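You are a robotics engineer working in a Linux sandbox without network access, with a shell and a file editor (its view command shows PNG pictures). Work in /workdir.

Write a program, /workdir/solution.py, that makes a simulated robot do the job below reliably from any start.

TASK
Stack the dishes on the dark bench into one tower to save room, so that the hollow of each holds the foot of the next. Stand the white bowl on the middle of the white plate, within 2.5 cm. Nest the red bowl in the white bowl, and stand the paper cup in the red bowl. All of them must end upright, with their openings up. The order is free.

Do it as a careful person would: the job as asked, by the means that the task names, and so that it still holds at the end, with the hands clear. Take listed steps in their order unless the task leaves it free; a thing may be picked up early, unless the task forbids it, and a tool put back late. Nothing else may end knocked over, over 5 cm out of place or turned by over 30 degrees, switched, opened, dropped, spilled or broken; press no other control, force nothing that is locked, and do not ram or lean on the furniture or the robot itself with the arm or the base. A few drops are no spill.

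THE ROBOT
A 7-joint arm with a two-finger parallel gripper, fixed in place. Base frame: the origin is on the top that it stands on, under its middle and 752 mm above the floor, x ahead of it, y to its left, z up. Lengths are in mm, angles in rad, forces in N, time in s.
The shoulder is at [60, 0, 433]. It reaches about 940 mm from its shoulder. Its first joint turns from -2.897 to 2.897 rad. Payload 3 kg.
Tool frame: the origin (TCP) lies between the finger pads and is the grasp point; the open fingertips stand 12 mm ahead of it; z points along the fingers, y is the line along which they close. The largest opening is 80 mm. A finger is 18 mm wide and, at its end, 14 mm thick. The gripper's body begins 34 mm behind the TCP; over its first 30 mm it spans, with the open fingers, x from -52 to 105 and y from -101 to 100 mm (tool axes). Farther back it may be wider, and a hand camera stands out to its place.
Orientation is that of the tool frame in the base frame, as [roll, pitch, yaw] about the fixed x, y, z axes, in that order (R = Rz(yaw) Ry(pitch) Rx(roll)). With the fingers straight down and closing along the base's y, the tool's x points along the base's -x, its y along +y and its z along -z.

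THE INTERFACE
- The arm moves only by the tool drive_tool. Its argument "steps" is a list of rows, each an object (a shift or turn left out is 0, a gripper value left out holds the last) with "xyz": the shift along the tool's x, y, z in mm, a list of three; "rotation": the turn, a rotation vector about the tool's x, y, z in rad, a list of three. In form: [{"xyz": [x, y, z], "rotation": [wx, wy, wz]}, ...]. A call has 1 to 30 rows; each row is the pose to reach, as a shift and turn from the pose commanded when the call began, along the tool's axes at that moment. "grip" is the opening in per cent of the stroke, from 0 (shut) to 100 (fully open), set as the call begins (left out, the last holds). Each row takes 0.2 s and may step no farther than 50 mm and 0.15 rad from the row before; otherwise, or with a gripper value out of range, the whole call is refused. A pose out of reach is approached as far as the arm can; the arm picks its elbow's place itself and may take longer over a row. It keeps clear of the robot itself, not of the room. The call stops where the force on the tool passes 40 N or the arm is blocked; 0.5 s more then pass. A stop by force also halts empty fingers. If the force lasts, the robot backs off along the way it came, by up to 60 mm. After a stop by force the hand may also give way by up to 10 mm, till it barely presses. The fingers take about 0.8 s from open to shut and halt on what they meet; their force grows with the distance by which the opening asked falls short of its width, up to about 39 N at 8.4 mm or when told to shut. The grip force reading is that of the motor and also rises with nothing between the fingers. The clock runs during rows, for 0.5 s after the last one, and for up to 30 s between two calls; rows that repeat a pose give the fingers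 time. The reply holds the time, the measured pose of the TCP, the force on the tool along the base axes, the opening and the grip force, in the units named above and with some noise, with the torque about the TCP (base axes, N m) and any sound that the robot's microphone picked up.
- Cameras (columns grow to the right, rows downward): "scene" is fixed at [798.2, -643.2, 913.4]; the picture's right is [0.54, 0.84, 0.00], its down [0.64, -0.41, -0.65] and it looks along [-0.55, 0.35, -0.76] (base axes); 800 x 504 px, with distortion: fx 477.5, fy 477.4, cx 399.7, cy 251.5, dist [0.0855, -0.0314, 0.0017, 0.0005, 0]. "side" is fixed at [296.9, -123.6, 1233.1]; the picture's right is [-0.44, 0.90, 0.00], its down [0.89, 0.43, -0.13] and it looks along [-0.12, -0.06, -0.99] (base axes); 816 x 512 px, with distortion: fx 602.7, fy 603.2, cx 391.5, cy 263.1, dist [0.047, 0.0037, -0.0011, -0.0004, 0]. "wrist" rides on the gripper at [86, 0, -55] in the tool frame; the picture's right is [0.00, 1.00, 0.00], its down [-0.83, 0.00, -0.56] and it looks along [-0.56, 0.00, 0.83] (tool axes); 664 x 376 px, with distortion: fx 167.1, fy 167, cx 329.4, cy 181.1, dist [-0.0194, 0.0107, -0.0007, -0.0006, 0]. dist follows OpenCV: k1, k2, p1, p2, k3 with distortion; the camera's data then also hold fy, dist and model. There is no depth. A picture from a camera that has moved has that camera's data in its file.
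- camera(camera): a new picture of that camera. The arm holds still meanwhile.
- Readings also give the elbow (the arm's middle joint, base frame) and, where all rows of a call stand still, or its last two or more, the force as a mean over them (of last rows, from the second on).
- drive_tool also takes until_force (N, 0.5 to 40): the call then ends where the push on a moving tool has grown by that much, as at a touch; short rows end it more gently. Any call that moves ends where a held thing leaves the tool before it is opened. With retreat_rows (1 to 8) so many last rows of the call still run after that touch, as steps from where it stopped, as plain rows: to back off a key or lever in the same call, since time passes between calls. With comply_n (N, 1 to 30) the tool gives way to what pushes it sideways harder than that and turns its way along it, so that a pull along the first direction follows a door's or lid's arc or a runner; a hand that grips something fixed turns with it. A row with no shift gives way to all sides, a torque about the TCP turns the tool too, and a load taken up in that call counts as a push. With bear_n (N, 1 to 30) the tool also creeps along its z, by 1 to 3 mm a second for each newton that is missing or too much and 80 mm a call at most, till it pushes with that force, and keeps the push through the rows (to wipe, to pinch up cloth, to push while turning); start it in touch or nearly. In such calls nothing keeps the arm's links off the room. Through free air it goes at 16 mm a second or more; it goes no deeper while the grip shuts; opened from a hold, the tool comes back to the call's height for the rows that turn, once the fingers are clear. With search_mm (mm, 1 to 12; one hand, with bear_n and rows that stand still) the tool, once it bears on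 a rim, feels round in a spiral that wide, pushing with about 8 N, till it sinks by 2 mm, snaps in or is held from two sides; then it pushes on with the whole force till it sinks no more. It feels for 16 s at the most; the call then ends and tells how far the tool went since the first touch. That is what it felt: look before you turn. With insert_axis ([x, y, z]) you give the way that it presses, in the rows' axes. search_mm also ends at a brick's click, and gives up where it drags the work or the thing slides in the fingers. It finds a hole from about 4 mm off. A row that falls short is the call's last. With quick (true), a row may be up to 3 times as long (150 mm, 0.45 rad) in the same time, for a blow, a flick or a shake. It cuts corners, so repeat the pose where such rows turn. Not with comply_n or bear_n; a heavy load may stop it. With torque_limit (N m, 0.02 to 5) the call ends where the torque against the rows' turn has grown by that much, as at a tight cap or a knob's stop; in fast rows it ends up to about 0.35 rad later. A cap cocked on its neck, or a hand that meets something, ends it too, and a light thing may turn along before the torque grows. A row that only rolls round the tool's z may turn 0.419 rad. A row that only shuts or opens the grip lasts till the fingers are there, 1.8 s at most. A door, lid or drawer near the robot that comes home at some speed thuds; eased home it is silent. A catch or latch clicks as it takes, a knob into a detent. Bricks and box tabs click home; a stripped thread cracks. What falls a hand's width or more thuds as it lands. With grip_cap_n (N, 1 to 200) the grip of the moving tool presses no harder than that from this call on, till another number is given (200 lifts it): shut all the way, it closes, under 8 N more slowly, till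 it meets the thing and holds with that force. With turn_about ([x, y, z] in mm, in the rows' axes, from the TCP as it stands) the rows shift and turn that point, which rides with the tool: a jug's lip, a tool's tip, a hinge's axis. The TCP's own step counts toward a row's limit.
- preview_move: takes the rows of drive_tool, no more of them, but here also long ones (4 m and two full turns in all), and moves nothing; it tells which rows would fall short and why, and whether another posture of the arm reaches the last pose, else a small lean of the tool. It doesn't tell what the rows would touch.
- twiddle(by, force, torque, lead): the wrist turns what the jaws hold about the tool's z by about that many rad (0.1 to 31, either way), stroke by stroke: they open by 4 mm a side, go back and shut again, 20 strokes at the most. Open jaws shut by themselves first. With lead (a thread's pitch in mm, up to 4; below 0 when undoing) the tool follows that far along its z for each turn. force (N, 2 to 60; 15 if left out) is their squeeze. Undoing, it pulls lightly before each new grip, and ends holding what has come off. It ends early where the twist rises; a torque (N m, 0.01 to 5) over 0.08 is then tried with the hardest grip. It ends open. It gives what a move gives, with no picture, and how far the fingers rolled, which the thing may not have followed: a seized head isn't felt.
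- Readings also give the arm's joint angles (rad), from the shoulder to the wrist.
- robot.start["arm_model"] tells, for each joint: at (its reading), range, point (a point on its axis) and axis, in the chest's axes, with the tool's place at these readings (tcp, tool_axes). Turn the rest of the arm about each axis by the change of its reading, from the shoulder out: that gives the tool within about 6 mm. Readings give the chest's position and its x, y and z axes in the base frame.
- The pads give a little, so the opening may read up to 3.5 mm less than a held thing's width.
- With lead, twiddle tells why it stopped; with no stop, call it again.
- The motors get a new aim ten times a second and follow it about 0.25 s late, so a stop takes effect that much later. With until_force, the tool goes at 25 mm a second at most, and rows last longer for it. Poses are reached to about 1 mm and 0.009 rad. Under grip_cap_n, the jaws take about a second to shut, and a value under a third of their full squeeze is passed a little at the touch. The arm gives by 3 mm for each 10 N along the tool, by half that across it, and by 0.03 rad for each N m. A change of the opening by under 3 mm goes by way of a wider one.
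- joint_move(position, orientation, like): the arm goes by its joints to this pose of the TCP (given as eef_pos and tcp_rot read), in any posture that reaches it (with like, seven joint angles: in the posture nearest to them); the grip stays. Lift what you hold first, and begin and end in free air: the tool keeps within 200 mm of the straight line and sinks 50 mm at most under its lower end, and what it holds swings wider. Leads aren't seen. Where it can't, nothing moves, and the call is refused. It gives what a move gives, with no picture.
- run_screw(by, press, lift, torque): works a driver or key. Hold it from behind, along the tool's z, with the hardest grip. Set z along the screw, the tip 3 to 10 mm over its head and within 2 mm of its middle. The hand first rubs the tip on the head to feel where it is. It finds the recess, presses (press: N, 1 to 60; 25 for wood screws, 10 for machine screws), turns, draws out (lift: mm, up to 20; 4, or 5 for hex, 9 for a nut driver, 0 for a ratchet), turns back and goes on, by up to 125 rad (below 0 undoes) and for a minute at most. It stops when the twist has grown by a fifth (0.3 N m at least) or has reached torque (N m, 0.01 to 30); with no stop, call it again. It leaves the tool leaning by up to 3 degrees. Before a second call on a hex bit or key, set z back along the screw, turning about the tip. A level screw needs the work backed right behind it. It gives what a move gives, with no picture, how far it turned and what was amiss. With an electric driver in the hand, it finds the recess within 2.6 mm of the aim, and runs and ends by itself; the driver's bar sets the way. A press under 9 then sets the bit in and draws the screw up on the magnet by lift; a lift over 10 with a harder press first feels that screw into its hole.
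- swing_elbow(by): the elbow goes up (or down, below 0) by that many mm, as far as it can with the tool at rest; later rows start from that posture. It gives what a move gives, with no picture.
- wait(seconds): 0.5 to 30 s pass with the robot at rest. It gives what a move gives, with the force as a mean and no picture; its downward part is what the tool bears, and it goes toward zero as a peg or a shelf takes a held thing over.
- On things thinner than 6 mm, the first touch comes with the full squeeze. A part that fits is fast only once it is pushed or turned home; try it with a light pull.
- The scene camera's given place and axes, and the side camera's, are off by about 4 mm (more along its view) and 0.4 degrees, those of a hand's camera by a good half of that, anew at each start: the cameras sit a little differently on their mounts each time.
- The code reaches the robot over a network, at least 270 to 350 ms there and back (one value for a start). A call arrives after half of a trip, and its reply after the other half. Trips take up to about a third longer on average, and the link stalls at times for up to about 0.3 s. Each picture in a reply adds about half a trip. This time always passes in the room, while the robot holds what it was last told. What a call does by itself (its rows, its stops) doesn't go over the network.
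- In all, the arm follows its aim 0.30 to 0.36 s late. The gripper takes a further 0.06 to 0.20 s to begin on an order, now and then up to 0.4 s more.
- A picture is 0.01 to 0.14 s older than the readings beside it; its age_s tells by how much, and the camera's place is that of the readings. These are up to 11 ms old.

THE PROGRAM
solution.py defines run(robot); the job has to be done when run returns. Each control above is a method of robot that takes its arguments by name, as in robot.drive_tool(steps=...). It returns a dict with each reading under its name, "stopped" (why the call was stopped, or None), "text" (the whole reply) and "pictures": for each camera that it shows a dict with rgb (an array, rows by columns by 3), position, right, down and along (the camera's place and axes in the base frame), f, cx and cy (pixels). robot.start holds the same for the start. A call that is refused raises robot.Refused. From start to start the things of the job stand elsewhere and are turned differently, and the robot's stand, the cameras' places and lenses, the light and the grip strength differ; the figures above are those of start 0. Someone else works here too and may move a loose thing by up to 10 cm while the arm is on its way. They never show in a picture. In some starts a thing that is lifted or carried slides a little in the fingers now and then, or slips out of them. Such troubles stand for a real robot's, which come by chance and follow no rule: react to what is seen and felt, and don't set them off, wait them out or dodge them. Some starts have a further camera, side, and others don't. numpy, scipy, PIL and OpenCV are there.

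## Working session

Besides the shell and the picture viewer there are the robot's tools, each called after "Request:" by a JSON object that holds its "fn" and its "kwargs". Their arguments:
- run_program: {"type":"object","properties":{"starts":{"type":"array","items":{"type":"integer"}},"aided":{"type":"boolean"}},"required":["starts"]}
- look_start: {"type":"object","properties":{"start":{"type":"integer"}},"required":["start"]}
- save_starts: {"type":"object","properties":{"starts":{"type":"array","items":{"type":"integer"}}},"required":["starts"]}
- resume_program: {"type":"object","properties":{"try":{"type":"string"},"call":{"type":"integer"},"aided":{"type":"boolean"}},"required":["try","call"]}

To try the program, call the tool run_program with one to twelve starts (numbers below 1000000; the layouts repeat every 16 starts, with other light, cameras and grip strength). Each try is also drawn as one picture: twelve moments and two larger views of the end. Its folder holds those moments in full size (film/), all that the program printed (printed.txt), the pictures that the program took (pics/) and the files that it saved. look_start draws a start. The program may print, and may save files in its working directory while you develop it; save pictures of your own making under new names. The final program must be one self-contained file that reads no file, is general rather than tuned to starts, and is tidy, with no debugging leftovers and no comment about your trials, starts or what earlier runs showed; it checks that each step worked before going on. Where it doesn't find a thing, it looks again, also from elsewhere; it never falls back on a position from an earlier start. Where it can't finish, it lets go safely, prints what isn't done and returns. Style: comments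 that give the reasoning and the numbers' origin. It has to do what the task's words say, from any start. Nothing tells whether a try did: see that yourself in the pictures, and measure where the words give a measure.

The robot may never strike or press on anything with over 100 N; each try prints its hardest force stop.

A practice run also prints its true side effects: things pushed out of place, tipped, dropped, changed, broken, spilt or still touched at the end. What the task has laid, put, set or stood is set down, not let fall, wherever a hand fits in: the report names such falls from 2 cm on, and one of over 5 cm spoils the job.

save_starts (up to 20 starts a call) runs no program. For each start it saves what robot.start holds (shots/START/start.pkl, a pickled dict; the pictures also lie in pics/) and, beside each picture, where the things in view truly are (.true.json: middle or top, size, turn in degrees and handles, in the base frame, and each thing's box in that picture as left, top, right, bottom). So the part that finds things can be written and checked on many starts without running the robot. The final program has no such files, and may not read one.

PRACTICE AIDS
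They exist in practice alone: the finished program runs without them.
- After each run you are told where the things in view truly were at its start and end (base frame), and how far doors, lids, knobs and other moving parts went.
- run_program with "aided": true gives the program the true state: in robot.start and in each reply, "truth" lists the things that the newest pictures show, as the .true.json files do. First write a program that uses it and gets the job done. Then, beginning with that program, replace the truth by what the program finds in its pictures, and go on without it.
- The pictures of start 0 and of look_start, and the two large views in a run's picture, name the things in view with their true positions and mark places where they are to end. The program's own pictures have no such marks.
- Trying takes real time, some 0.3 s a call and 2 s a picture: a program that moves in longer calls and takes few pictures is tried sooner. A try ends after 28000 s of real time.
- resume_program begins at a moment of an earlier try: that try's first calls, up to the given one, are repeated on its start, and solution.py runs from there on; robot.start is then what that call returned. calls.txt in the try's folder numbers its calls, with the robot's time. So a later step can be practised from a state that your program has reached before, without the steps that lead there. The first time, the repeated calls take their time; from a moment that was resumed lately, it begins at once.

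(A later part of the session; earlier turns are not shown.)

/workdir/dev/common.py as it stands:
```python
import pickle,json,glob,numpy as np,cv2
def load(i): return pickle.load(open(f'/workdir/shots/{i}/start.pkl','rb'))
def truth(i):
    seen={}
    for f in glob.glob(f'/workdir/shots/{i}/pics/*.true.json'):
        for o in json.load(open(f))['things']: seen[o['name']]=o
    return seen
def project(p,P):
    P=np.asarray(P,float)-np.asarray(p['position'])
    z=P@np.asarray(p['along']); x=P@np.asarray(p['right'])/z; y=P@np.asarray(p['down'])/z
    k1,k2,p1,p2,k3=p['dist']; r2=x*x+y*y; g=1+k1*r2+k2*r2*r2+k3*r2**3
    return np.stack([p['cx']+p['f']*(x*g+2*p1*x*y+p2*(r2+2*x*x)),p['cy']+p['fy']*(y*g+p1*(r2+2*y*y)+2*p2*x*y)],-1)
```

```bash
cd /workdir/runs/003_start6; ls . pics film | head -70 | tr '\n' ' '; grep -v "^\['stopped\|^{'basting" printed.txt | cut -c1-230; head -5 calls.txt | cut -c1-200; cd /workdir; cat > dev/sheet.py <<'E'
import sys,cv2,numpy as np,glob
out=sys.argv[1];cols=int(sys.argv[2]);sc=float(sys.argv[3]);fs=sys.argv[4:]
ims=[]
for f in fs:
    im=cv2.imread(f); im=cv2.resize(im,(int(664*sc),int(376*sc)),interpolation=cv2.INTER_AREA if sc<1 else cv2.INTER_CUBIC)
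    cv2.putText(im,'/'.join(f.split('/')[-3:]).replace('/pics','')[:-4],(3,14),0,0.45,(0,255,255),1); ims.append(im)
while len(ims)%cols: ims.append(np.zeros_like(ims[0]))
cv2.imwrite(out,np.vstack([np.hstack(ims[i:i+cols]) for i in range(0,len(ims),cols)]))
E
python3 dev/sheet.py dev/s.png 3 1 $(ls runs/003_start6/pics/*wrist.png | tail -n +2| head -12)
```

```text
.: calls.txt film film.png pics printed.txt solution.py  film: 00_0s.png 01_6s.png 02_13s.png 03_13s.png 04_19s.png 05_25s.png 06_31s.png 07_37s.png 08_41s.png 09_41s.png 10_47s.png 11_51s.png  pics: 000_scene.json 000_scene.png 000_side.json 000_side.png 000_wrist.json 000_wrist.png 002_wrist.json 002_wrist.png 007_wrist.json 007_wrist.png 011_wrist.json 011_wrist.png 015_wrist.json 015_wrist.png 019_wrist.json 019_wrist.png 023_wrist.json 023_wrist.png 025_wrist.json 025_wrist.png 027_wrist.json 027_wrist.png 030_wrist.json 030_wrist.png 032_wrist.json 032_wrist.png 033_scene.json 033_scene.png 036_wrist.json 036_wrist.png 039_wrist.json 039_wrist.png 041_wrist.json 041_wrist.png [[-1.000000e+00  6.123234e-17 -0.000000e+00]
 [ 6.123234e-17  1.000000e+00 -0.000000e+00]
 [ 0.000000e+00  0.000000e+00 -1.000000e+00]]
3.1 [700.3, 341.0, 201.4] [3.141, -0.004, 3.141] F [0.5, 0.7, 0.5] T [-0.01, -0.03, -0.01] w 79.9 0.1 [0.552, 0.827, -0.08, 1.429, 0.077, 0.892, 0.449] None []
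clock: 3.1
eef_pos: [700.3, 341.0, 201.4]
tcp_rot: [3.141, -0.004, 3.141]
wrist_force: [0.5, 0.7, 0.5]
wrist_torque: [-0.01, -0.03, -0.01]
width: 79.9
grasp_force: 0.1
joint angles: [0.552, 0.827, -0.08, 1.429, 0.077, 0.892, 0.449]
elbow: [310.1, 144.4, 585.0]
joints allow a turn about the tool's z of: [1.92, -4.538]
chest position: [-0.1, -0.0, 432.9]
chest axes: [[1.0, -0.0001, 0.0], [0.0001, 1.0, 0.0], [0.0, 0.0, 1.0]]
5.9 [492.1, 340.5, 198.4] [3.14, 0.005, -3.141] F [-0.3, -0.8, 0.5] T [0.04, -0.02, 0.0] w 79.9 0.1 [0.761, 0.389, -0.089, 2.224, 0.063, 0.527, 0.625] None []
8.5 [183.1, 306.4, 199.1] [3.14, 0.007, 3.14] F [0.2, -0.4, -0.1] T [0.04, 0.01, 0.0] w 79.9 0.1 [1.068, -0.072, 0.129, 2.944, 0.012, 0.265, 1.187] None []
10.3 [181.5, 300.2, 51.5] [-3.138, -0.005, 3.14] F [0.1, 0.8, 1.3] T [0.02, -0.02, 0.0] w 79.9 0.0 [1.203, 0.583, -0.049, 2.784, -0.141, -0.222, 1.3] None []
12.6 [184.8, 305.7, 198.1] [-3.14, -0.005, 3.14] F [0.4, -1.3, -0.6] T [0.0, 0.01, 0.02] w 79.9 0.0 [0.998, -0.066, 0.201, 2.937, 0.065, 0.274, 1.138] None []
14.6 [351.4, 304.1, 203.7] [3.138, -0.002, -3.138] F [1.1, 0.8, 0.4] T [0.02, 0.01, -0.01] w 79.9 0.0 [0.773, 0.108, 0.031, 2.662, 0.0, 0.37, 0.803] None []
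19.1 [277.1, 146.8, 200.0] [3.138, 0.004, -3.14] F [-0.5, -0.1, 0.1] T [0.0, 0.01, 0.0] w 79.9 0.0 [-0.398, -0.726, 1.452, 3.032, 1.339, 0.744, -0.244] None []
21.9 [573.0, 106.0, 198.5] [-3.142, -0.006, -3.138] F [-0.3, 0.3, -0.2] T [0.0, 0.01, 0.03] w 79.9 0.0 [-1.756, -0.827, 1.976, 2.225, 1.077, 0.88, -0.499] None []
24.8 [511.2, 342.2, 200.0] [-3.138, 0.004, 3.141] F [-0.1, -0.3, 0.3] T [0.0, -0.04, 0.01] w 79.9 0.0 [-1.414, -0.88, 2.023, 2.08, 1.051, 0.92, -0.007] None []
26.8 [512.1, 341.5, 20.6] [-3.14, 0.002, 3.141] F [-0.6, -0.2, -0.2] T [0.03, -0.01, 0.02] w 79.9 0.1 [-1.644, -1.19, 2.347, 1.885, 1.342, 0.745, -0.129] None []
29.2 [512.4, 339.4, 200.8] [3.14, -0.002, -3.14] F [-0.7, -0.4, -0.2] T [0.01, 0.01, 0.04] w 79.9 0.1 [-1.414, -0.888, 2.012, 2.079, 1.066, 0.932, -0.023] None []
31.1 [640.5, 270.5, 161.4] [2.843, 0.0, 3.142] F [0.0, 0.0, 0.0] T [0.01, 0.03, 0.01] w 48.2 0.0 [-1.932, -0.965, 2.208, 1.831, 1.347, 0.997, -0.417] None []
33.0 [641.8, 258.4, 99.8] [2.843, 0.0, 3.142] F [0.9, 0.0, 0.4] T [-0.03, 0.0, 0.01] w 48.2 0.0 [-2.014, -1.061, 2.302, 1.784, 1.429, 0.942, -0.489] None []
36.1 [639.6, 270.7, 62.1] [2.836, 0.0, 3.141] F [0.0, 0.4, -0.3] T [0.02, 0.0, 0.03] w 48.2 0.0 [-2.039, -1.136, 2.353, 1.724, 1.489, 0.915, -0.499] None []
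38.1 [639.7, 270.8, 62.4] [2.835, -0.003, 3.14] F [0.7, 0.7, -0.1] T [0.05, 0.08, -0.09] w 3.6 29.1 [-2.039, -1.136, 2.353, 1.724, 1.487, 0.918, -0.496] None []
clock: 38.1
eef_pos: [639.7, 270.8, 62.4]
tcp_rot: [2.835, -0.003, 3.14]
wrist_force: [0.7, 0.7, -0.1]
mean force: [0.6, 0.2, 0.32]
wrist_torque: [0.05, 0.08, -0.09]
width: 3.6
grasp_force: 29.1
joint angles: [-2.039, -1.136, 2.353, 1.724, 1.487, 0.918, -0.496]
elbow: [256.2, 251.7, 511.1]
joints allow a turn about the tool's z of: [2.443, -3.142]
chest position: [-0.1, -0.0, 432.9]
chest axes: [[1.0, 0.0, 0.0], [0.0, 1.0, 0.0], [0.0, 0.0, 1.0]]
40.5 [640.8, 268.8, 101.8] [2.848, 0.0, -3.141] F [0.1, -0.5, -2.9] T [-0.23, 0.01, 0.03] w 3.6 28.7 [-1.993, -1.07, 2.292, 1.773, 1.431, 0.946, -0.464] None []
43.4 [640.7, 268.8, 101.7] [2.848, 0.002, -3.141] F [-0.4, -0.7, -3.5] T [-0.22, -0.02, -0.02] w 3.6 29.2 [-1.993, -1.07, 2.292, 1.775, 1.431, 0.946, -0.466] None []
clock: 43.4
eef_pos: [640.7, 268.8, 101.7]
tcp_rot: [2.848, 0.002, -3.141]
wrist_force: [-0.4, -0.7, -3.5]
mean force: [-0.06, 0.26, -3.22]
wrist_torque: [-0.22, -0.02, -0.02]
width: 3.6
grasp_force: 29.2
joint angles: [-1.993, -1.07, 2.292, 1.775, 1.431, 0.946, -0.466]
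elbow: [244.2, 250.4, 537.7]
chest position: [-0.1, -0.0, 432.9]
chest axes: [[1.0, 0.0, -0.0001], [0.0, 1.0, 0.0], [0.0001, 0.0, 1.0]]
46.2 [641.3, 269.3, 63.2] [2.839, 0.002, -3.142] F [0.3, -0.6, -2.6] T [-0.24, 0.01, -0.01] w 3.6 28.8 [-2.03, -1.145, 2.339, 1.723, 1.496, 0.923, -0.499] stopped in row 10: the force on the tool changed by as much as was asked; t
clock: 46.2
eef_pos: [641.3, 269.3, 63.2]
tcp_rot: [2.839, 0.002, -3.142]
wrist_force: [0.3, -0.6, -2.6]
wrist_torque: [-0.24, 0.01, -0.01]
width: 3.6
grasp_force: 28.8
joint angles: [-2.03, -1.145, 2.339, 1.723, 1.496, 0.923, -0.499]
elbow: [253.0, 252.1, 510.6]
joints allow a turn about the tool's z of: [2.443, -3.142]
chest position: [-0.1, -0.0, 432.9]
chest axes: [[1.0, 0.0, -0.0001], [0.0, 1.0, 0.0], [0.0001, 0.0, 1.0]]
stopped in row 10: the force on the tool changed by as much as was asked; the commanded pose now lies on the row's line, as far along as the tool got
48.3 [641.5, 269.4, 63.5] [2.839, 0.002, -3.14] F [0.3, 0.9, -0.1] T [-0.04, 0.0, 0.01] w 39.9 0.0 [-2.03, -1.145, 2.339, 1.723, 1.494, 0.923, -0.499] None []
50.2 [640.9, 253.6, 120.2] [2.838, 0.003, -3.14] F [-0.5, -0.4, 0.5] T [0.01, -0.02, 0.01] w 39.9 0.1 [-1.981, -1.035, 2.253, 1.817, 1.428, 0.976, -0.494] None []
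1 3.1 s drive_tool
2 3.4 s camera
3 5.9 s drive_tool
4 8.5 s drive_tool
5 10.3 s drive_tool
```

View /workdir/dev/s.png

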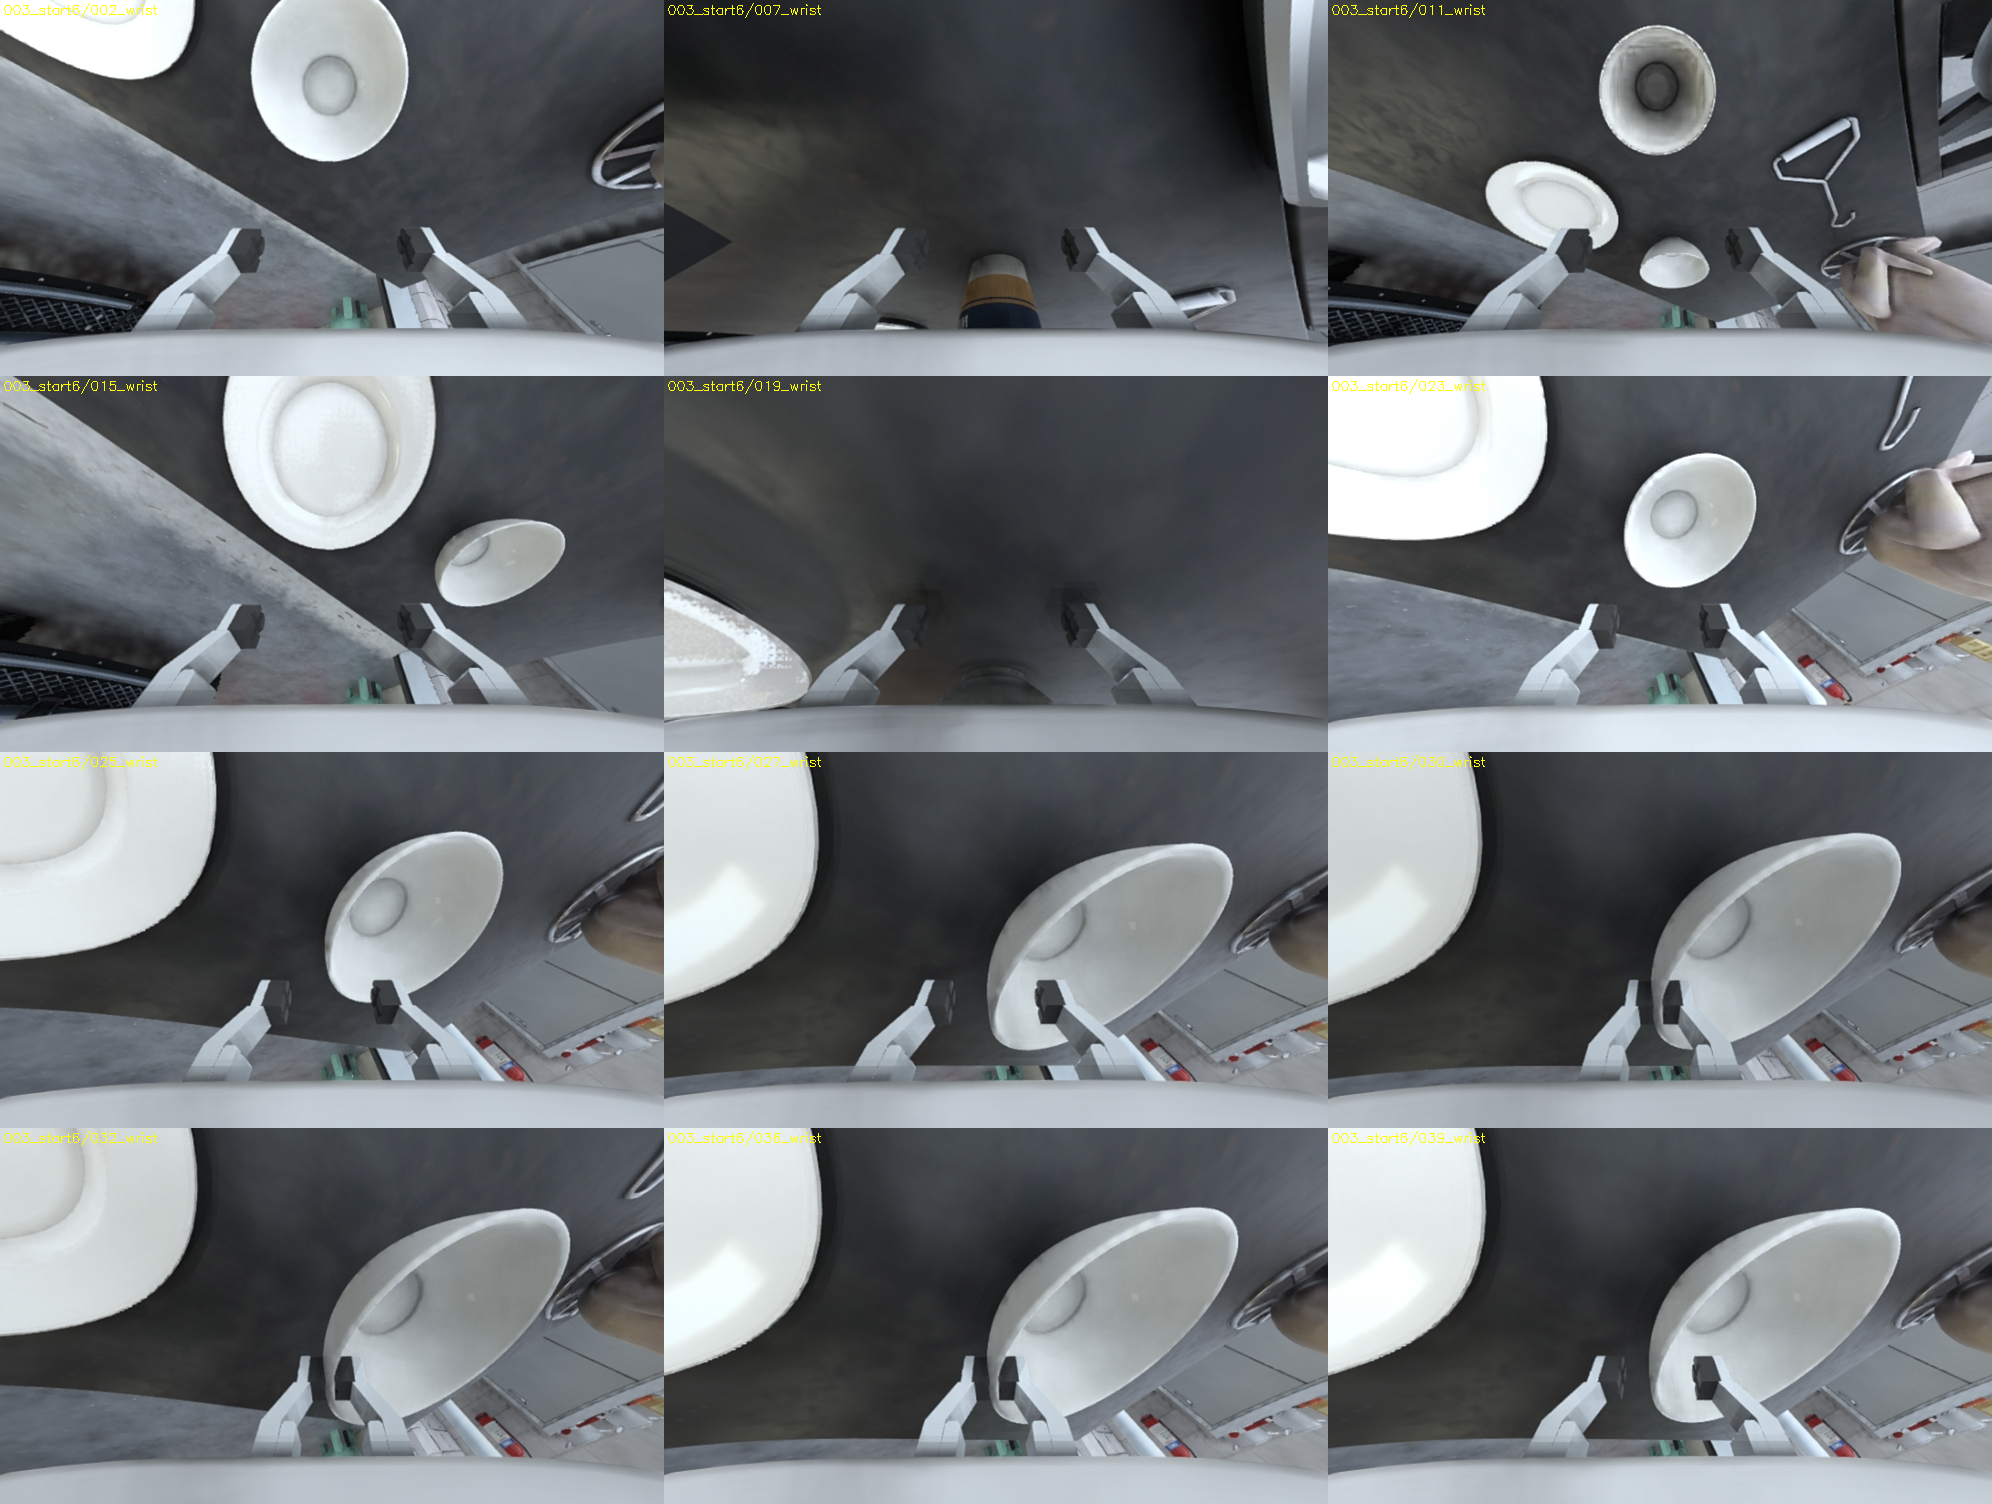

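```bash
cd /workdir/runs/003_start6; grep "^\['stopped" printed.txt | grep -o "'basting bowl'[^}]*" | cut -c1-160; cat pics/030_wrist.json; cd /workdir; python3 - <<'E'
import sys;sys.path.insert(0,'dev')
from common import *
# platform geometry: rectify scene pictures to z=100 around the base
ims=[]
for i in [6,5,10,12,15,11]:
    p=load(i)['pictures']['scene']
    xs=np.arange(-300,300,1.5);X,Y=np.meshgrid(xs,-xs)
    uv=project(p,np.stack([X,Y,0*X+100],-1)).astype(np.float32)
    im=cv2.remap(p['rgb'][:,:,::-1],uv[...,0],uv[...,1],cv2.INTER_LINEAR)
    im=(255*(im/255)**0.6).astype(np.uint8)
    for g in range(-200,300,100):
        k=int((g+300)/1.5);im[k,::4]=(0,255,255);im[::4,k]=(0,255,255)
    ims.append(im)
cv2.imwrite('dev/s.png',np.vstack([np.hstack(ims[:3]),np.hstack(ims[3:])]))
E
```

```text
'basting bowl', 'centre': [641.0, 341.0, 34.0], 'size': [150.0, 148.0, 68.0], 'yaw': -25.0, 'tilt': 0, 'foot_top_z': [0.0, 68.0]
'basting bowl', 'centre': [641.0, 341.0, 34.0], 'size': [150.0, 148.0, 68.0], 'yaw': -25.0, 'tilt': 0, 'foot_top_z': [0.0, 68.0]
'basting bowl', 'centre': [641.0, 341.0, 34.0], 'size': [150.0, 148.0, 68.0], 'yaw': -25.0, 'tilt': 0, 'foot_top_z': [0.0, 68.0]
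'basting bowl', 'centre': [641.0, 341.0, 34.0], 'size': [150.0, 148.0, 68.0], 'yaw': -25.0, 'tilt': 0, 'foot_top_z': [0.0, 68.0]
'basting bowl', 'centre': [641.0, 341.0, 34.0], 'size': [150.0, 148.0, 68.0], 'yaw': -25.0, 'tilt': 0, 'foot_top_z': [0.0, 68.0]
'basting bowl', 'centre': [641.0, 341.0, 34.0], 'size': [150.0, 148.0, 68.0], 'yaw': -25.0, 'tilt': 0, 'foot_top_z': [0.0, 68.0]
'basting bowl', 'centre': [641.0, 341.0, 34.0], 'size': [150.0, 148.0, 68.0], 'yaw': -25.0, 'tilt': 0, 'foot_top_z': [0.0, 68.0]
'basting bowl', 'centre': [641.0, 341.0, 34.0], 'size': [150.0, 148.0, 68.0], 'yaw': -25.0, 'tilt': 0, 'foot_top_z': [0.0, 68.0]
'basting bowl', 'centre': [638.0, 341.0, 34.0], 'size': [150.0, 148.0, 68.0], 'yaw': -23.0, 'tilt': 1, 'foot_top_z': [-1.0, 70.0]
'basting bowl', 'centre': [639.0, 339.0, 72.0], 'size': [150.0, 148.0, 68.0], 'yaw': -23.0, 'tilt': 1, 'foot_top_z': [36.0, 109.0]
'basting bowl', 'centre': [639.0, 339.0, 72.0], 'size': [150.0, 148.0, 68.0], 'yaw': -23.0, 'tilt': 1, 'foot_top_z': [35.0, 109.0]
'basting bowl', 'centre': [638.0, 339.0, 34.0], 'size': [150.0, 148.0, 68.0], 'yaw': -22.0, 'tilt': 1, 'foot_top_z': [-1.0, 70.0]
'basting bowl', 'centre': [639.0, 339.0, 34.0], 'size': [150.0, 148.0, 68.0], 'yaw': -22.0, 'tilt': 0, 'foot_top_z': [0.0, 68.0]
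'basting bowl', 'centre': [639.0, 339.0, 34.0], 'size': [150.0, 148.0, 68.0], 'yaw': -22.0, 'tilt': 0, 'foot_top_z': [0.0, 68.0]
{"position": [553.8, 255.4, 114.7], "right": [0.0028, 0.9528, 0.3038], "down": [0.8284, -0.1723, 0.5328], "along": [0.56, 0.2502, -0.7898], "f": 167.1, "cx": 329.4, "cy": 181.1, "fy": 167.0, "dist": [-0.0194, 0.0107, -0.0007, -0.0006, 0], "model": "radial", "age_s": 0.035}
```

View /workdir/dev/s.png

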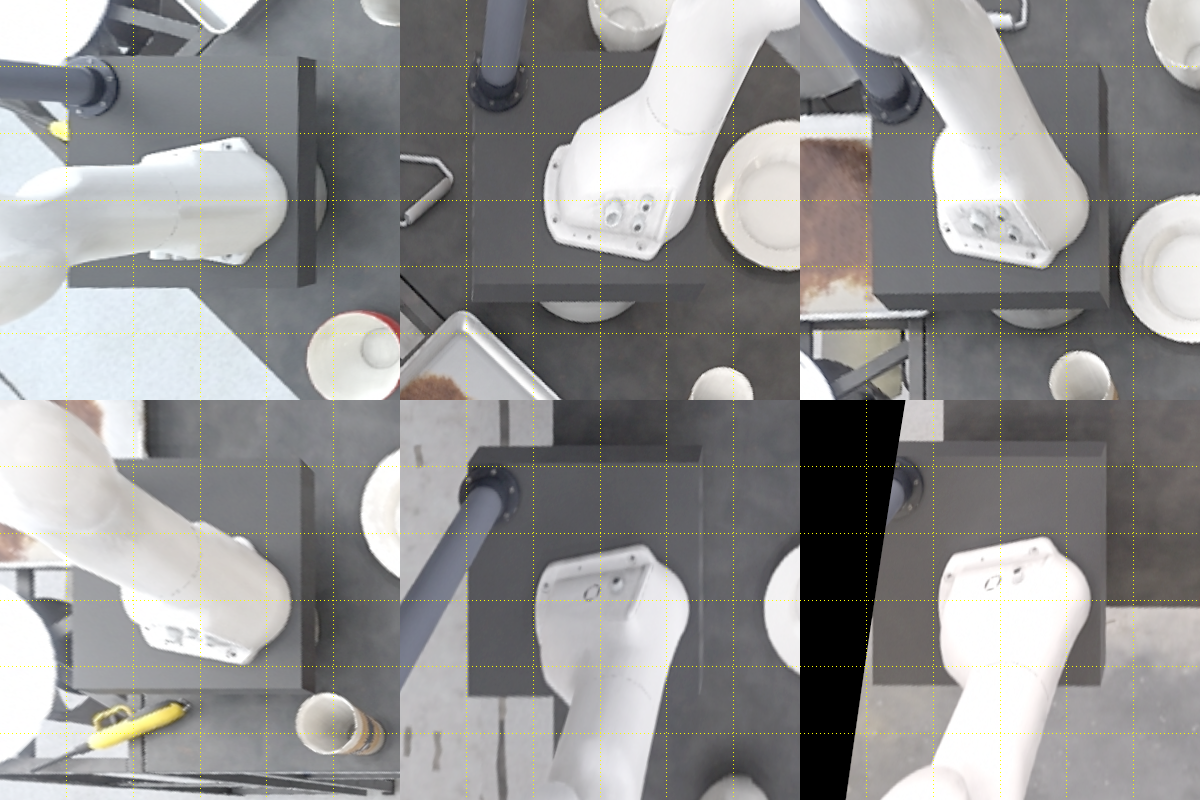

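```bash
cd /workdir; cat > dev/aided.py <<'E'
import numpy as np, pickle, json
from scipy.spatial.transform import Rotation as Rot
UP=np.array([0,0,1.]); AXIS=np.array([60.,0.])
SH={'white':dict(r=74.5,h=68,gr=70.5,gd=6,lean=0.3),'red':dict(r=74.5,h=68,gr=70.5,gd=6,lean=0.3),'cup':dict(r=44.5,h=112,gr=41,gd=12,lean=0.13),'plate':dict(r=120,h=26)}
NAMES={'white':'basting bowl','red':'dip bowl','cup':'paper cup','plate':'serving plate'}
def rot(v): return Rot.from_rotvec(v).as_matrix()
class Kin:
    def __init__(s,start):
        m=start['arm_model']; o=np.array(start['chest position'])
        s.at=np.array(m['at']); s.range=np.array(m['range']); s.point=np.array(m['point'])+o; s.axis=np.array(m['axis']); s.axis/=np.linalg.norm(s.axis,axis=1)[:,None]
        s.tcp=np.array(m['tcp'])+o; s.R=Rot.from_matrix(np.array(m['tool_axes']).T).as_matrix(); s.range[3,0]=0.47
    def fk(s,q):
        n=len(q); R=np.tile(np.eye(3),(n,1,1)); t=np.zeros((n,3)); A=[];P=[]
        for j in range(7):
            a=R@s.axis[j]; p=R@s.point[j]+t; A.append(a);P.append(p)
            Rj=rot(a*(q[:,j]-s.at[j])[:,None]); R=Rj@R; t=np.einsum('nij,nj->ni',Rj,t-p)+p
        return R@s.tcp+t,R@s.R,np.stack(A,1),np.stack(P,1)
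    def ik(s,p,R,psi):
        q=np.tile([0,.5,0,2.,0,.6,0],(len(p),1)); q[:,0]=np.arctan2(p[:,1],p[:,0]-60); q[:,6]=-psi
        for _ in range(25):
            t,Rt,A,P=s.fk(q)
            e=np.hstack([(p-t)/300,Rot.from_matrix(R@Rt.transpose(0,2,1)).as_rotvec()])
            J=np.concatenate([np.cross(A,t[:,None]-P)/300,A],2); J[:,2]=0
            dq=(J@np.linalg.solve(J.transpose(0,2,1)@J+1e-3*np.eye(6),e[...,None]))[...,0]
            q+=dq/np.maximum(1,np.abs(dq).max(1)/.4)[:,None]; q[:,3]=np.maximum(q[:,3],.5)
        return q,np.linalg.norm(e,axis=1)*300
    def cost(s,p,R,psi):
        q,miss=s.ik(p,R,psi); m=np.minimum(q-s.range[:,0],s.range[:,1]-q)
        return (np.maximum(0,1-m/.4)**2).sum(1)*3+miss,q
def polar(c): return np.arctan2(c[...,1]-AXIS[1],c[...,0]-AXIS[0])
def grasp_pose(foot,name,side,psi):
    d=SH[name]; foot=np.atleast_2d(foot); h=np.atleast_1d(polar(foot)+psi)
    R0=rot(h[:,None]*UP)@np.diag([-1.,1,-1]); R=R0@rot([-side*d['lean'],0,0])
    return foot-side*d['gr']*R0[:,:,1]+UP*(d['h']-d['gd']),R
HAND=np.array([[x,y,z] for x in(-32,32) for y in(-101,-50,0,50,101) for z in(-34,-95)]+[[x,y,z] for x in(-52,70,105) for y in(-25,25) for z in (-34,-80)]+[[0,y,12] for y in(-40,40)],float)
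def clearance(pts,others):
    x,y,z=pts[...,0],pts[...,1],pts[...,2]
    d=np.sqrt(np.maximum(0,np.abs(x+22.5)-172.5)**2+np.maximum(0,np.abs(y-40)-170)**2+np.maximum(0,z-100)**2)
    d=np.minimum(d,np.hypot(x-60,y)-85)
    for c,r,top in others: d=np.minimum(d,np.hypot(np.maximum(0,np.hypot(x-c[0],y-c[1])-r),np.maximum(0,z-top)))
    return d.min(-1)
PSI=np.arange(-1.8,3.41,0.2)
def stance_cost(kin,foot,name,side,others,rise):
    tot=0
    for dz in(0,rise):
        p,R=grasp_pose(np.tile(foot+UP*dz,(len(PSI),1)),name,side,PSI)
        c,q=kin.cost(p,R,PSI); cl=clearance(p[:,None]+HAND@R.transpose(0,2,1),others)
        tot=tot+c+10*np.maximum(0,1-cl/40)**2
    return tot
class Arm:
    def __init__(s,robot): s.r=robot; s.note(robot.start); s.kin=Kin(robot.start); s.T={}; s.log=[]; s.upd(robot.start)
    def upd(s,r):
        for o in r.get('truth') or []: s.T[o['name']]=o
    def note(s,l,tag=''):
        s.last=l; s.p=np.array(l['eef_pos'],float); s.R=Rot.from_euler('xyz',l['tcp_rot']).as_matrix(); s.q=np.array(l['joint angles'])
        print(tag,l['clock'],l['eef_pos'],'F',l.get('mean force',l['wrist_force']),'T',l['wrist_torque'],'w',l['width'],l['grasp_force'],np.round(s.q,2).tolist(),(l['stopped'] or '')[:70], [x for x in l['text'].split('\n') if 'sound' in x or 'hear' in x or 'short' in x])
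        return l
    def follow(s,P,R,tag='',**kw):
        for k in range(0,len(P),30):
            rows=[{'xyz':(s.R.T@(p-s.p)).tolist(),'rotation':Rot.from_matrix(s.R.T@r).as_rotvec().tolist()} for p,r in zip(P[k:k+30],R[k:k+30])]
            l=s.note(s.r.drive_tool(steps=rows,**kw),tag)
            if l['stopped']: break
        return l
    def line(s,p,R,step=30,tag='',**kw):
        w=Rot.from_matrix(s.R.T@R).as_rotvec(); n=int(max(1,np.ceil(np.linalg.norm(p-s.p)/step),np.ceil(np.linalg.norm(w)/0.1)))
        t=np.arange(1,n+1)[:,None]/n
        return s.follow(s.p+t*(p-s.p),s.R@rot(t*w),tag,**kw)
    def grip(s,g): return s.note(s.r.drive_tool(steps=[{'xyz':[0,0,0]}],grip=g),'grip')
    def pic(s,tag,cams=('wrist',)):
        for c in cams:
            if c not in s.r.start['pictures']: continue
            r=s.r.camera(camera=c); s.upd(r)
            s.log.append(dict(tag=tag,cam=c,pic=r['pictures'][c],truth=dict(s.T),fresh=[o['name'] for o in r['truth']],p=s.p,R=s.R,width=s.last['width']))
        print('  PIC',tag,{k:(s.T[n]['centre'],s.T[n]['tilt']) for k,n in NAMES.items() if n in s.T})
    def foot(s,name):
        return np.array(s.T[NAMES[name]]['centre'],float)-UP*SH[name]['h']/2
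    def psi(s):
        h=np.arctan2(-s.R[1,0],-s.R[0,0])-polar(s.p); return h+2*np.pi*np.round((-s.q[6]-h)/(2*np.pi))
def route(a,b,rmin,n=200):
    t=np.linspace(0,1,n); ta,tb=polar(a),polar(b); ra,rb=np.linalg.norm(a[:2]-AXIS),np.linalg.norm(b[:2]-AXIS)
    if abs(ta-tb)<2.6:
        xy=a[:2]+t[:,None]*(b[:2]-a[:2]); th=polar(xy); r=np.linalg.norm(xy-AXIS,axis=1)
    else: th=ta+t*(tb-ta); r=np.minimum(ra,rb)*0+np.maximum(ra-(abs(th-ta))*300,rb-abs(th-tb)*300)
    r=np.maximum(r,np.minimum(rmin,np.minimum(ra+abs(th-ta)*200,rb+abs(th-tb)*200)))
    xy=AXIS+r[:,None]*np.column_stack([np.cos(th),np.sin(th)])
    return t,xy
def pace(P,R,step,turn):
    d=np.maximum(np.linalg.norm(np.diff(P,axis=0),axis=1)/step,Rot.from_matrix(R[:-1].transpose(0,2,1)@R[1:]).magnitude()/turn)
    s=np.r_[0,np.cumsum(d)]; n=int(np.ceil(s[-1]))+2
    v=np.minimum(1,np.minimum(np.arange(1,n+1),np.arange(n,0,-1))/3); u=np.cumsum(v)/v.sum()*s[-1]
    i=np.interp(u,s,np.arange(len(s))).round().astype(int)
    return P[i],R[i]
def transit(a,p,R,psi,**kw):
    t,xy=route(a.p,p,350,600); z=a.p[2]+t*(p[2]-a.p[2]); z=np.maximum(z,np.minimum(210,np.minimum(a.p[2]+t*600,p[2]+(1-t)*600)))
    p0=a.psi(); h1=np.arctan2(-R[1,0],-R[0,0])-polar(p); p1=h1+2*np.pi*np.round((psi-h1)/(2*np.pi))
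    def lev(R,h): return Rot.from_matrix((rot(h*UP)@np.diag([-1.,1,-1])).T@R).as_rotvec()
    w0=lev(a.R,polar(a.p)+p0); w1=lev(R,polar(p)+p1)
    h=polar(xy)+p0+t*(p1-p0)
    Rs=rot(h[:,None]*UP)@np.diag([-1.,1,-1])@rot(w0+t[:,None]*(w1-w0))
    P,Rs=pace(np.column_stack([xy,z]),Rs,42,0.1)
    return a.follow(P,Rs,'transit',**kw)
def run(robot):
    a=Arm(robot)
    try: job(a)
    finally: pickle.dump(a.log,open('log.pkl','wb'))
def job(a):
    ALL=('wrist','scene','side')
    for name,base,seat in(('white','plate',8),('red','white',14),('cup','red',11)):
      for attempt in range(3):
        A=a.foot(name); B=a.foot(base)+UP*seat; top=a.foot(base)[2]+SH[base]['h']
        others=lambda ex:[(a.foot(n),SH[n]['r'],a.foot(n)[2]+SH[n]['h']) for n in SH if n not in ex and np.linalg.norm(a.foot(n)[:2]-a.foot(ex[-1])[:2])>30]
        best=None
        for side in(1,-1):
            ca=stance_cost(a.kin,A,name,side,others([name]),60); cb=stance_cost(a.kin,B,name,side,others([name,base]),top+15-B[2])
            tot=ca[:,None]+cb[None]+0.3*abs(PSI[:,None]-PSI[None])+0.1*abs(PSI[:,None]-a.psi())
            i,j=np.unravel_index(tot.argmin(),tot.shape)
            if best is None or tot[i,j]<best[0]: best=(tot[i,j],side,PSI[i],PSI[j],ca[i],cb[j])
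        print('PLAN',name,np.round(best,2)); _,side,pa,pb,_,_=best
        def gp(f,psi): p,R=grasp_pose(f,name,side,psi); return p[0],R[0]
        p,R=gp(A,pa)
        if a.p[2]<200: a.line(np.r_[a.p[:2],200],a.R,tag='up')
        transit(a,p-R[:,2]*90,R,pa,grip=60)
        if abs(a.q[2])>0.4:
            q=a.kin.ik(a.p[None],a.R[None],pa)[0][0]
            try: a.note(a.r.joint_move(position=a.p.tolist(),orientation=a.last['tcp_rot'],like=q.tolist()),'posture')
            except a.r.Refused as e: print('refused',e)
        a.pic(name+' hover',ALL)
        for k in range(3):
            A=a.foot(name); p,R=gp(A,pa); a.line(p-R[:,2]*35,R,tag='pre'); a.pic(name+' pre')
            if np.linalg.norm(a.foot(name)-A)<4: break
            print('MOVED',a.foot(name)-A); a.line(a.p+UP*40,a.R)
        a.line(p,R,step=10,tag='down',until_force=5); a.grip(0); a.pic(name+' gripped')
        Z=top+15
        a.line(a.p+UP*30,R,step=15,tag='lift'); a.pic(name+' lifted')
        if a.last['width']<0.3 or a.foot(name)[2]<A[2]+10: print('LOST at lift'); a.grip(60); a.line(a.p+UP*60,a.R); a.pic('lost',ALL); continue
        B=a.foot(base)+UP*seat
        t,xy=route(A,B,260,600)
        for c,r,tp in others([name]):
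            if np.linalg.norm(xy-c[:2],axis=1).min()<r+SH[name]['r']+25: Z=max(Z,tp+15)
        if clearance(np.column_stack([xy,0*t])[:,None],[]).min()<SH[name]['r']+25: Z=max(Z,115)
        a.line(gp(np.r_[A[:2],Z],pa)[0],R,step=25,tag='rise')
        P,Rs=grasp_pose(np.column_stack([xy,Z+0*t]),name,side,pa+t*(pb-pa))
        l=a.follow(*pace(P,Rs,35,0.1),'carry'); a.pic(name+' over',ALL)
        if l['stopped'] or a.foot(name)[2]<Z-25: print('LOST on carry',l['text']); a.grip(60); a.line(a.p+UP*60,a.R); a.pic('lost',ALL); continue
        B2=a.foot(base)+UP*seat
        if np.linalg.norm(B2-B)>4: print('BASE MOVED',B2-B)
        B=B2; p,R=gp(B,pb); off=gp(a.foot(name),pb)[0]-a.p; print('inhand off',off.round(1))
        p[:2]-=off[:2]
        a.line(np.r_[p[:2],a.p[2]],R,tag='align'); a.line(p+UP*(20-off[2]),R,step=15,tag='lower')
        a.line(p-UP*15,R,step=4,tag='set',until_force=2 if name=='cup' else 3); print('   set dz',(a.p-p).round(1)); a.pic(name+' set')
        a.grip(25); a.pic(name+' open'); a.line(a.p-a.R[:,2]*35,a.R,step=15,tag='back'); a.line(a.p+UP*50,a.R,tag='back',grip=60); a.pic(name+' placed',ALL)
        break
E
cp dev/aided.py solution.py
```

```text
(no output)
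```

Request:
{"fn": "run_program", "kwargs": {"starts": [6,10,8], "aided": true}}

```text
start 6: the program ran to its end; ended at 139 s after 116 calls; force stops 0; side effects: none; picture: runs/004_start6/film.png
truly, at the start (base frame, mm): basting bowl middle [641.0, 341.0, 34.0], turned -25.0 degrees; serving plate middle [511.0, 106.0, 13.0], turned 63.0 degrees; dip bowl middle [208.0, -249.0, 34.0], turned -148.0 degrees; paper cup middle [293.0, 304.0, 56.0], turned -8.0 degrees; lifting hook middle [467.0, 634.0, 7.0], turned 41.0 degrees; frying pot middle [170.0, 789.0, 194.0], turned -132.0 degrees
truly, at the end (base frame, mm): basting bowl middle [513.0, 106.0, 39.0], turned -44.0 degrees; serving plate middle [511.0, 106.0, 13.0], turned 63.0 degrees; dip bowl middle [377.0, -246.0, 34.0], turned -107.0 degrees; paper cup middle [378.0, -247.0, 64.0], turned -99.0 degrees
.6] T [-0.02, 0.0, 0.03] w 48.0 0.0 [0.97, 0.45, -0.02, 2.52, -0.13, 0.29, 1.36]  []
grip 116.1 [303.9, 342.0, 101.5] F [0.23, 0.01, 0.53] T [-0.02, 0.0, 0.0] w 4.2 28.9 [0.97, 0.45, -0.02, 2.52, -0.13, 0.29, 1.37]  []
  PIC cup gripped {'white': ([513.0, 106.0, 39.0], 0), 'red': ([377.0, -246.0, 34.0], 0), 'cup': ([292.0, 303.0, 56.0], 0), 'plate': ([511.0, 106.0, 13.0], 0)}
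lift 118.1 [305.1, 343.8, 130.5] F [-0.4, 0.5, -0.7] T [0.04, -0.03, 0.01] w 4.1 28.9 [0.95, 0.36, 0.0, 2.54, -0.11, 0.37, 1.34]  []
  PIC cup lifted {'white': ([513.0, 106.0, 39.0], 0), 'red': ([377.0, -246.0, 34.0], 0), 'cup': ([293.0, 305.0, 85.0], 1), 'plate': ([511.0, 106.0, 13.0], 0)}
rise 120.3 [304.4, 342.6, 182.2] F [-0.2, 0.4, -0.5] T [0.0, 0.02, -0.01] w 4.1 29.2 [0.94, 0.2, 0.02, 2.57, -0.09, 0.5, 1.32]  []
carry 125.3 [415.1, -258.3, 184.3] F [0.4, -0.7, 0.2] T [0.03, 0.01, 0.03] w 4.1 29.0 [0.07, 0.29, -0.64, 2.51, 0.26, 0.54, 1.07]  []
  PIC cup over {'white': ([513.0, 106.0, 39.0], 0), 'red': ([377.0, -246.0, 34.0], 0), 'cup': ([376.0, -246.0, 139.0], 1), 'plate': ([511.0, 106.0, 13.0], 0)}
inhand off [ 0.2  0.5 -1.3]
align 128.1 [415.1, -258.1, 184.2] F [1.0, -0.3, 0.7] T [0.03, -0.04, -0.03] w 4.1 28.9 [0.06, 0.29, -0.63, 2.51, 0.27, 0.55, 1.05]  []
lower 129.8 [416.0, -257.4, 131.8] F [-0.7, 0.3, 0.7] T [0.0, 0.02, 0.02] w 4.1 28.7 [-0.04, 0.45, -0.49, 2.47, 0.44, 0.43, 0.94]  []
set 132.3 [416.6, -258.9, 109.4] F [0.3, -0.7, 1.1] T [0.0, 0.01, -0.02] w 4.1 29.6 [-0.08, 0.52, -0.44, 2.44, 0.49, 0.4, 0.91] stopped in row 8: the force on the tool changed by as much as was aske []
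   set dz [ 0.5 -0.7 -1.6]
  PIC cup set {'white': ([513.0, 106.0, 39.0], 0), 'red': ([377.0, -246.0, 34.0], 0), 'cup': ([378.0, -247.0, 64.0], 0), 'plate': ([511.0, 106.0, 13.0], 0)}
grip 134.2 [416.7, -258.9, 109.5] F [-0.19, 0.25, -0.07] T [-0.04, 0.02, 0.0] w 20.3 0.0 [-0.08, 0.52, -0.44, 2.44, 0.49, 0.4, 0.91]  []
  PIC cup open {'white': ([513.0, 106.0, 39.0], 0), 'red': ([377.0, -246.0, 34.0], 0), 'cup': ([378.0, -247.0, 64.0], 0), 'plate': ([511.0, 106.0, 13.0], 0)}
back 136.3 [421.2, -260.4, 144.6] F [0.0, -0.2, 0.2] T [0.0, -0.02, 0.01] w 20.3 0.0 [-0.01, 0.42, -0.53, 2.46, 0.4, 0.47, 0.98]  []
back 137.7 [420.9, -259.6, 193.1] F [0.4, 0.2, -0.2] T [-0.02, 0.02, 0.0] w 48.0 0.0 [0.09, 0.28, -0.66, 2.49, 0.24, 0.57, 1.08]  []
  PIC cup placed {'white': ([513.0, 106.0, 39.0], 0), 'red': ([377.0, -246.0, 34.0], 0), 'cup': ([378.0, -247.0, 64.0], 0), 'plate': ([511.0, 106.0, 13.0], 0)}

start 10: the program ran to its end; ended at 108 s after 84 calls; force stops 0; side effects: none; picture: runs/004_start10/film.png
truly, at the start (base frame, mm): basting bowl middle [283.0, 317.0, 34.0], turned -141.0 degrees; serving plate middle [266.0, -31.0, 13.0], turned -101.0 degrees; dip bowl middle [391.0, -302.0, 34.0], turned 73.0 degrees; paper cup middle [121.0, -272.0, 56.0], turned 26.0 degrees
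truly, at the end (base frame, mm): basting bowl middle [267.0, -31.0, 39.0], turned 157.0 degrees; serving plate middle [266.0, -31.0, 13.0], turned -101.0 degrees; dip bowl middle [267.0, -32.0, 64.0], turned 103.0 degrees; paper cup middle [267.0, -33.0, 94.0], turned 94.0 degrees
truly, parts that move: yellow lighter trigger slides from 0 (shut) to 9 (open) mm: -0 at the start, -0 to -0 on the way, -0 at the end
 -0.2] T [0.0, 0.0, 0.01] w 48.1 0.1 [-1.07, 0.36, -0.14, 2.79, 0.52, 0.14, -1.97]  []
grip 84.3 [131.2, -311.1, 99.5] F [0.23, -0.11, -0.06] T [0.0, 0.0, 0.0] w 4.7 23.0 [-1.06, 0.36, -0.15, 2.79, 0.51, 0.14, -1.97]  []
  PIC cup gripped {'white': ([267.0, -31.0, 39.0], 0), 'red': ([267.0, -32.0, 64.0], 0), 'cup': ([121.0, -272.0, 56.0], 0), 'plate': ([266.0, -31.0, 13.0], 0)}
lift 86.3 [132.4, -311.3, 129.2] F [-0.2, 0.1, 0.4] T [-0.02, 0.01, -0.05] w 4.7 23.2 [-0.92, 0.24, -0.32, 2.84, 0.38, 0.22, -1.85]  []
  PIC cup lifted {'white': ([267.0, -31.0, 39.0], 0), 'red': ([267.0, -32.0, 64.0], 0), 'cup': ([122.0, -272.0, 86.0], 1), 'plate': ([266.0, -31.0, 13.0], 0)}
rise 88.6 [130.4, -312.1, 213.1] F [0.0, 0.2, 0.3] T [-0.03, 0.02, 0.03] w 4.7 23.2 [-0.84, -0.15, -0.56, 2.89, -0.17, 0.51, -1.48]  []
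carry 93.9 [305.7, -37.2, 213.6] F [-0.2, -0.1, -0.9] T [-0.01, -0.01, 0.02] w 4.7 23.2 [-1.06, -0.68, 1.27, 3.03, 1.03, 0.82, -2.26]  []
  PIC cup over {'white': ([267.0, -31.0, 39.0], 0), 'red': ([267.0, -32.0, 64.0], 0), 'cup': ([266.0, -32.0, 170.0], 1), 'plate': ([266.0, -31.0, 13.0], 0)}
inhand off [1.  0.1 0.4]
align 96.7 [306.8, -36.7, 213.6] F [-0.1, 0.4, -0.2] T [-0.02, 0.0, 0.0] w 4.7 22.7 [-1.06, -0.68, 1.27, 3.03, 1.03, 0.82, -2.26]  []
lower 98.5 [307.5, -36.6, 160.7] F [0.4, 1.2, 0.6] T [-0.02, -0.01, 0.0] w 4.7 22.8 [-1.48, -0.41, 1.72, 2.99, 1.13, 0.5, -2.34]  []
set 101.0 [306.7, -37.2, 137.0] F [-0.5, 0.0, 0.1] T [0.0, 0.03, 0.02] w 4.8 23.0 [-1.76, -0.44, 2.02, 2.94, 1.29, 0.46, -2.46] stopped in row 8: the force on the tool changed by as much as was aske []
   set dz [-0. -0. -4.]
  PIC cup set {'white': ([267.0, -31.0, 39.0], 0), 'red': ([267.0, -32.0, 64.0], 0), 'cup': ([267.0, -33.0, 94.0], 0), 'plate': ([266.0, -31.0, 13.0], 0)}
grip 102.9 [306.7, -37.2, 137.1] F [0.11, 0.05, -0.36] T [0.0, 0.0, 0.01] w 19.3 0.1 [-1.76, -0.44, 2.02, 2.94, 1.29, 0.46, -2.46]  []
  PIC cup open {'white': ([267.0, -31.0, 39.0], 0), 'red': ([267.0, -32.0, 64.0], 0), 'cup': ([267.0, -33.0, 94.0], 0), 'plate': ([266.0, -31.0, 13.0], 0)}
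back 105.0 [311.6, -37.3, 172.1] F [-0.3, 0.4, -0.2] T [0.03, 0.03, -0.03] w 19.3 0.1 [-1.36, -0.41, 1.56, 3.0, 1.03, 0.52, -2.27]  []
back 106.4 [312.1, -37.6, 222.1] F [0.0, -0.3, -0.3] T [-0.01, 0.02, 0.04] w 47.6 0.1 [-1.03, -0.68, 1.21, 3.02, 0.96, 0.82, -2.22]  []
  PIC cup placed {'white': ([267.0, -31.0, 39.0], 0), 'red': ([267.0, -32.0, 64.0], 0), 'cup': ([267.0, -33.0, 94.0], 0), 'plate': ([266.0, -31.0, 13.0], 0)}

start 8: the program ran to its end; ended at 108 s after 86 calls; force stops 0; side effects: none; picture: runs/004_start8/film.png
truly, at the start (base frame, mm): basting bowl middle [333.0, 105.0, 34.0], turned 130.0 degrees; serving plate middle [624.0, 100.0, 13.0], turned -1.0 degrees; dip bowl middle [927.0, 166.0, 34.0], turned -110.0 degrees; paper cup middle [846.0, -110.0, 56.0], turned -43.0 degrees; lifting hook middle [122.0, -318.0, 7.0], turned 176.0 degrees
truly, at the end (base frame, mm): basting bowl middle [624.0, 100.0, 39.0], turned 108.0 degrees; serving plate middle [624.0, 100.0, 13.0], turned -1.0 degrees; dip bowl middle [624.0, 99.0, 64.0], turned -112.0 degrees; paper cup middle [624.0, 98.0, 94.0], turned -25.0 degrees
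truly, parts that move: yellow lighter trigger slides from 0 (shut) to 9 (open) mm: -0 at the start, -0 to -0 on the way, -0 at the end
 F [-0.9, 0.1, 0.2] T [-0.02, -0.02, 0.05] w 47.8 0.0 [-0.07, 1.06, -0.06, 1.31, 0.0, 0.64, -1.16]  []
grip 84.8 [809.7, -90.1, 100.4] F [-0.09, -0.13, 0.43] T [0.06, -0.02, -0.02] w 2.7 35.1 [-0.06, 1.07, -0.06, 1.31, 0.0, 0.65, -1.16]  []
  PIC cup gripped {'white': ([624.0, 100.0, 39.0], 0), 'red': ([624.0, 99.0, 64.0], 0), 'cup': ([846.0, -110.0, 56.0], 0), 'plate': ([624.0, 100.0, 13.0], 0)}
lift 86.8 [809.9, -89.8, 129.8] F [-0.2, -0.1, -0.7] T [0.0, 0.04, 0.04] w 2.7 36.1 [-0.07, 1.0, -0.06, 1.34, 0.0, 0.68, -1.16]  []
  PIC cup lifted {'white': ([624.0, 100.0, 39.0], 0), 'red': ([624.0, 99.0, 64.0], 0), 'cup': ([846.0, -109.0, 85.0], 1), 'plate': ([624.0, 100.0, 13.0], 0)}
rise 89.2 [808.7, -89.2, 212.9] F [0.2, -0.3, 0.4] T [0.05, 0.01, 0.01] w 2.7 36.2 [-0.04, 0.84, -0.1, 1.41, 0.02, 0.77, -1.17]  []
carry 92.5 [583.4, 106.4, 215.9] F [0.0, -0.4, 0.2] T [0.0, 0.0, -0.01] w 2.7 36.5 [0.21, 0.29, -0.01, 2.36, -0.13, 0.38, -1.06]  []
  PIC cup over {'white': ([624.0, 100.0, 39.0], 0), 'red': ([624.0, 99.0, 64.0], 0), 'cup': ([623.0, 99.0, 171.0], 1), 'plate': ([624.0, 100.0, 13.0], 0)}
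inhand off [-0.6  0.6 -0.9]
align 95.5 [584.7, 106.0, 215.7] F [0.4, 0.0, 0.3] T [0.01, 0.0, -0.01] w 2.7 36.0 [0.21, 0.3, -0.01, 2.36, -0.12, 0.37, -1.07]  []
lower 97.3 [584.4, 106.7, 161.4] F [0.1, 0.4, 0.2] T [-0.04, 0.0, 0.03] w 2.7 36.2 [0.22, 0.44, -0.02, 2.34, -0.15, 0.25, -1.04]  []
set 99.8 [584.5, 105.9, 138.3] F [0.2, -0.6, 0.5] T [-0.02, -0.11, 0.01] w 2.7 35.8 [0.23, 0.5, -0.04, 2.32, -0.16, 0.21, -1.02] stopped in row 8: the force on the tool changed by as much as was aske []
   set dz [ 0.1 -0.5 -2.7]
  PIC cup set {'white': ([624.0, 100.0, 39.0], 0), 'red': ([624.0, 99.0, 64.0], 0), 'cup': ([624.0, 98.0, 94.0], 0), 'plate': ([624.0, 100.0, 13.0], 0)}
grip 102.2 [584.4, 105.9, 138.5] F [0.17, -0.01, 0.31] T [0.0, -0.01, -0.05] w 19.6 0.1 [0.23, 0.5, -0.04, 2.32, -0.16, 0.22, -1.02]  []
  PIC cup open {'white': ([624.0, 100.0, 39.0], 0), 'red': ([624.0, 99.0, 64.0], 0), 'cup': ([624.0, 98.0, 94.0], 0), 'plate': ([624.0, 100.0, 13.0], 0)}
back 104.4 [579.8, 107.9, 173.1] F [-0.1, 0.5, -0.2] T [0.0, -0.03, 0.0] w 19.6 0.0 [0.22, 0.4, -0.02, 2.36, -0.15, 0.28, -1.02]  []
back 105.8 [580.0, 106.6, 221.9] F [-0.6, 0.2, 0.1] T [0.02, -0.01, -0.01] w 47.7 0.0 [0.2, 0.27, -0.0, 2.37, -0.13, 0.39, -1.04]  []
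  PIC cup placed {'white': ([624.0, 100.0, 39.0], 0), 'red': ([624.0, 99.0, 64.0], 0), 'cup': ([624.0, 98.0, 94.0], 0), 'plate': ([624.0, 100.0, 13.0], 0)}
```

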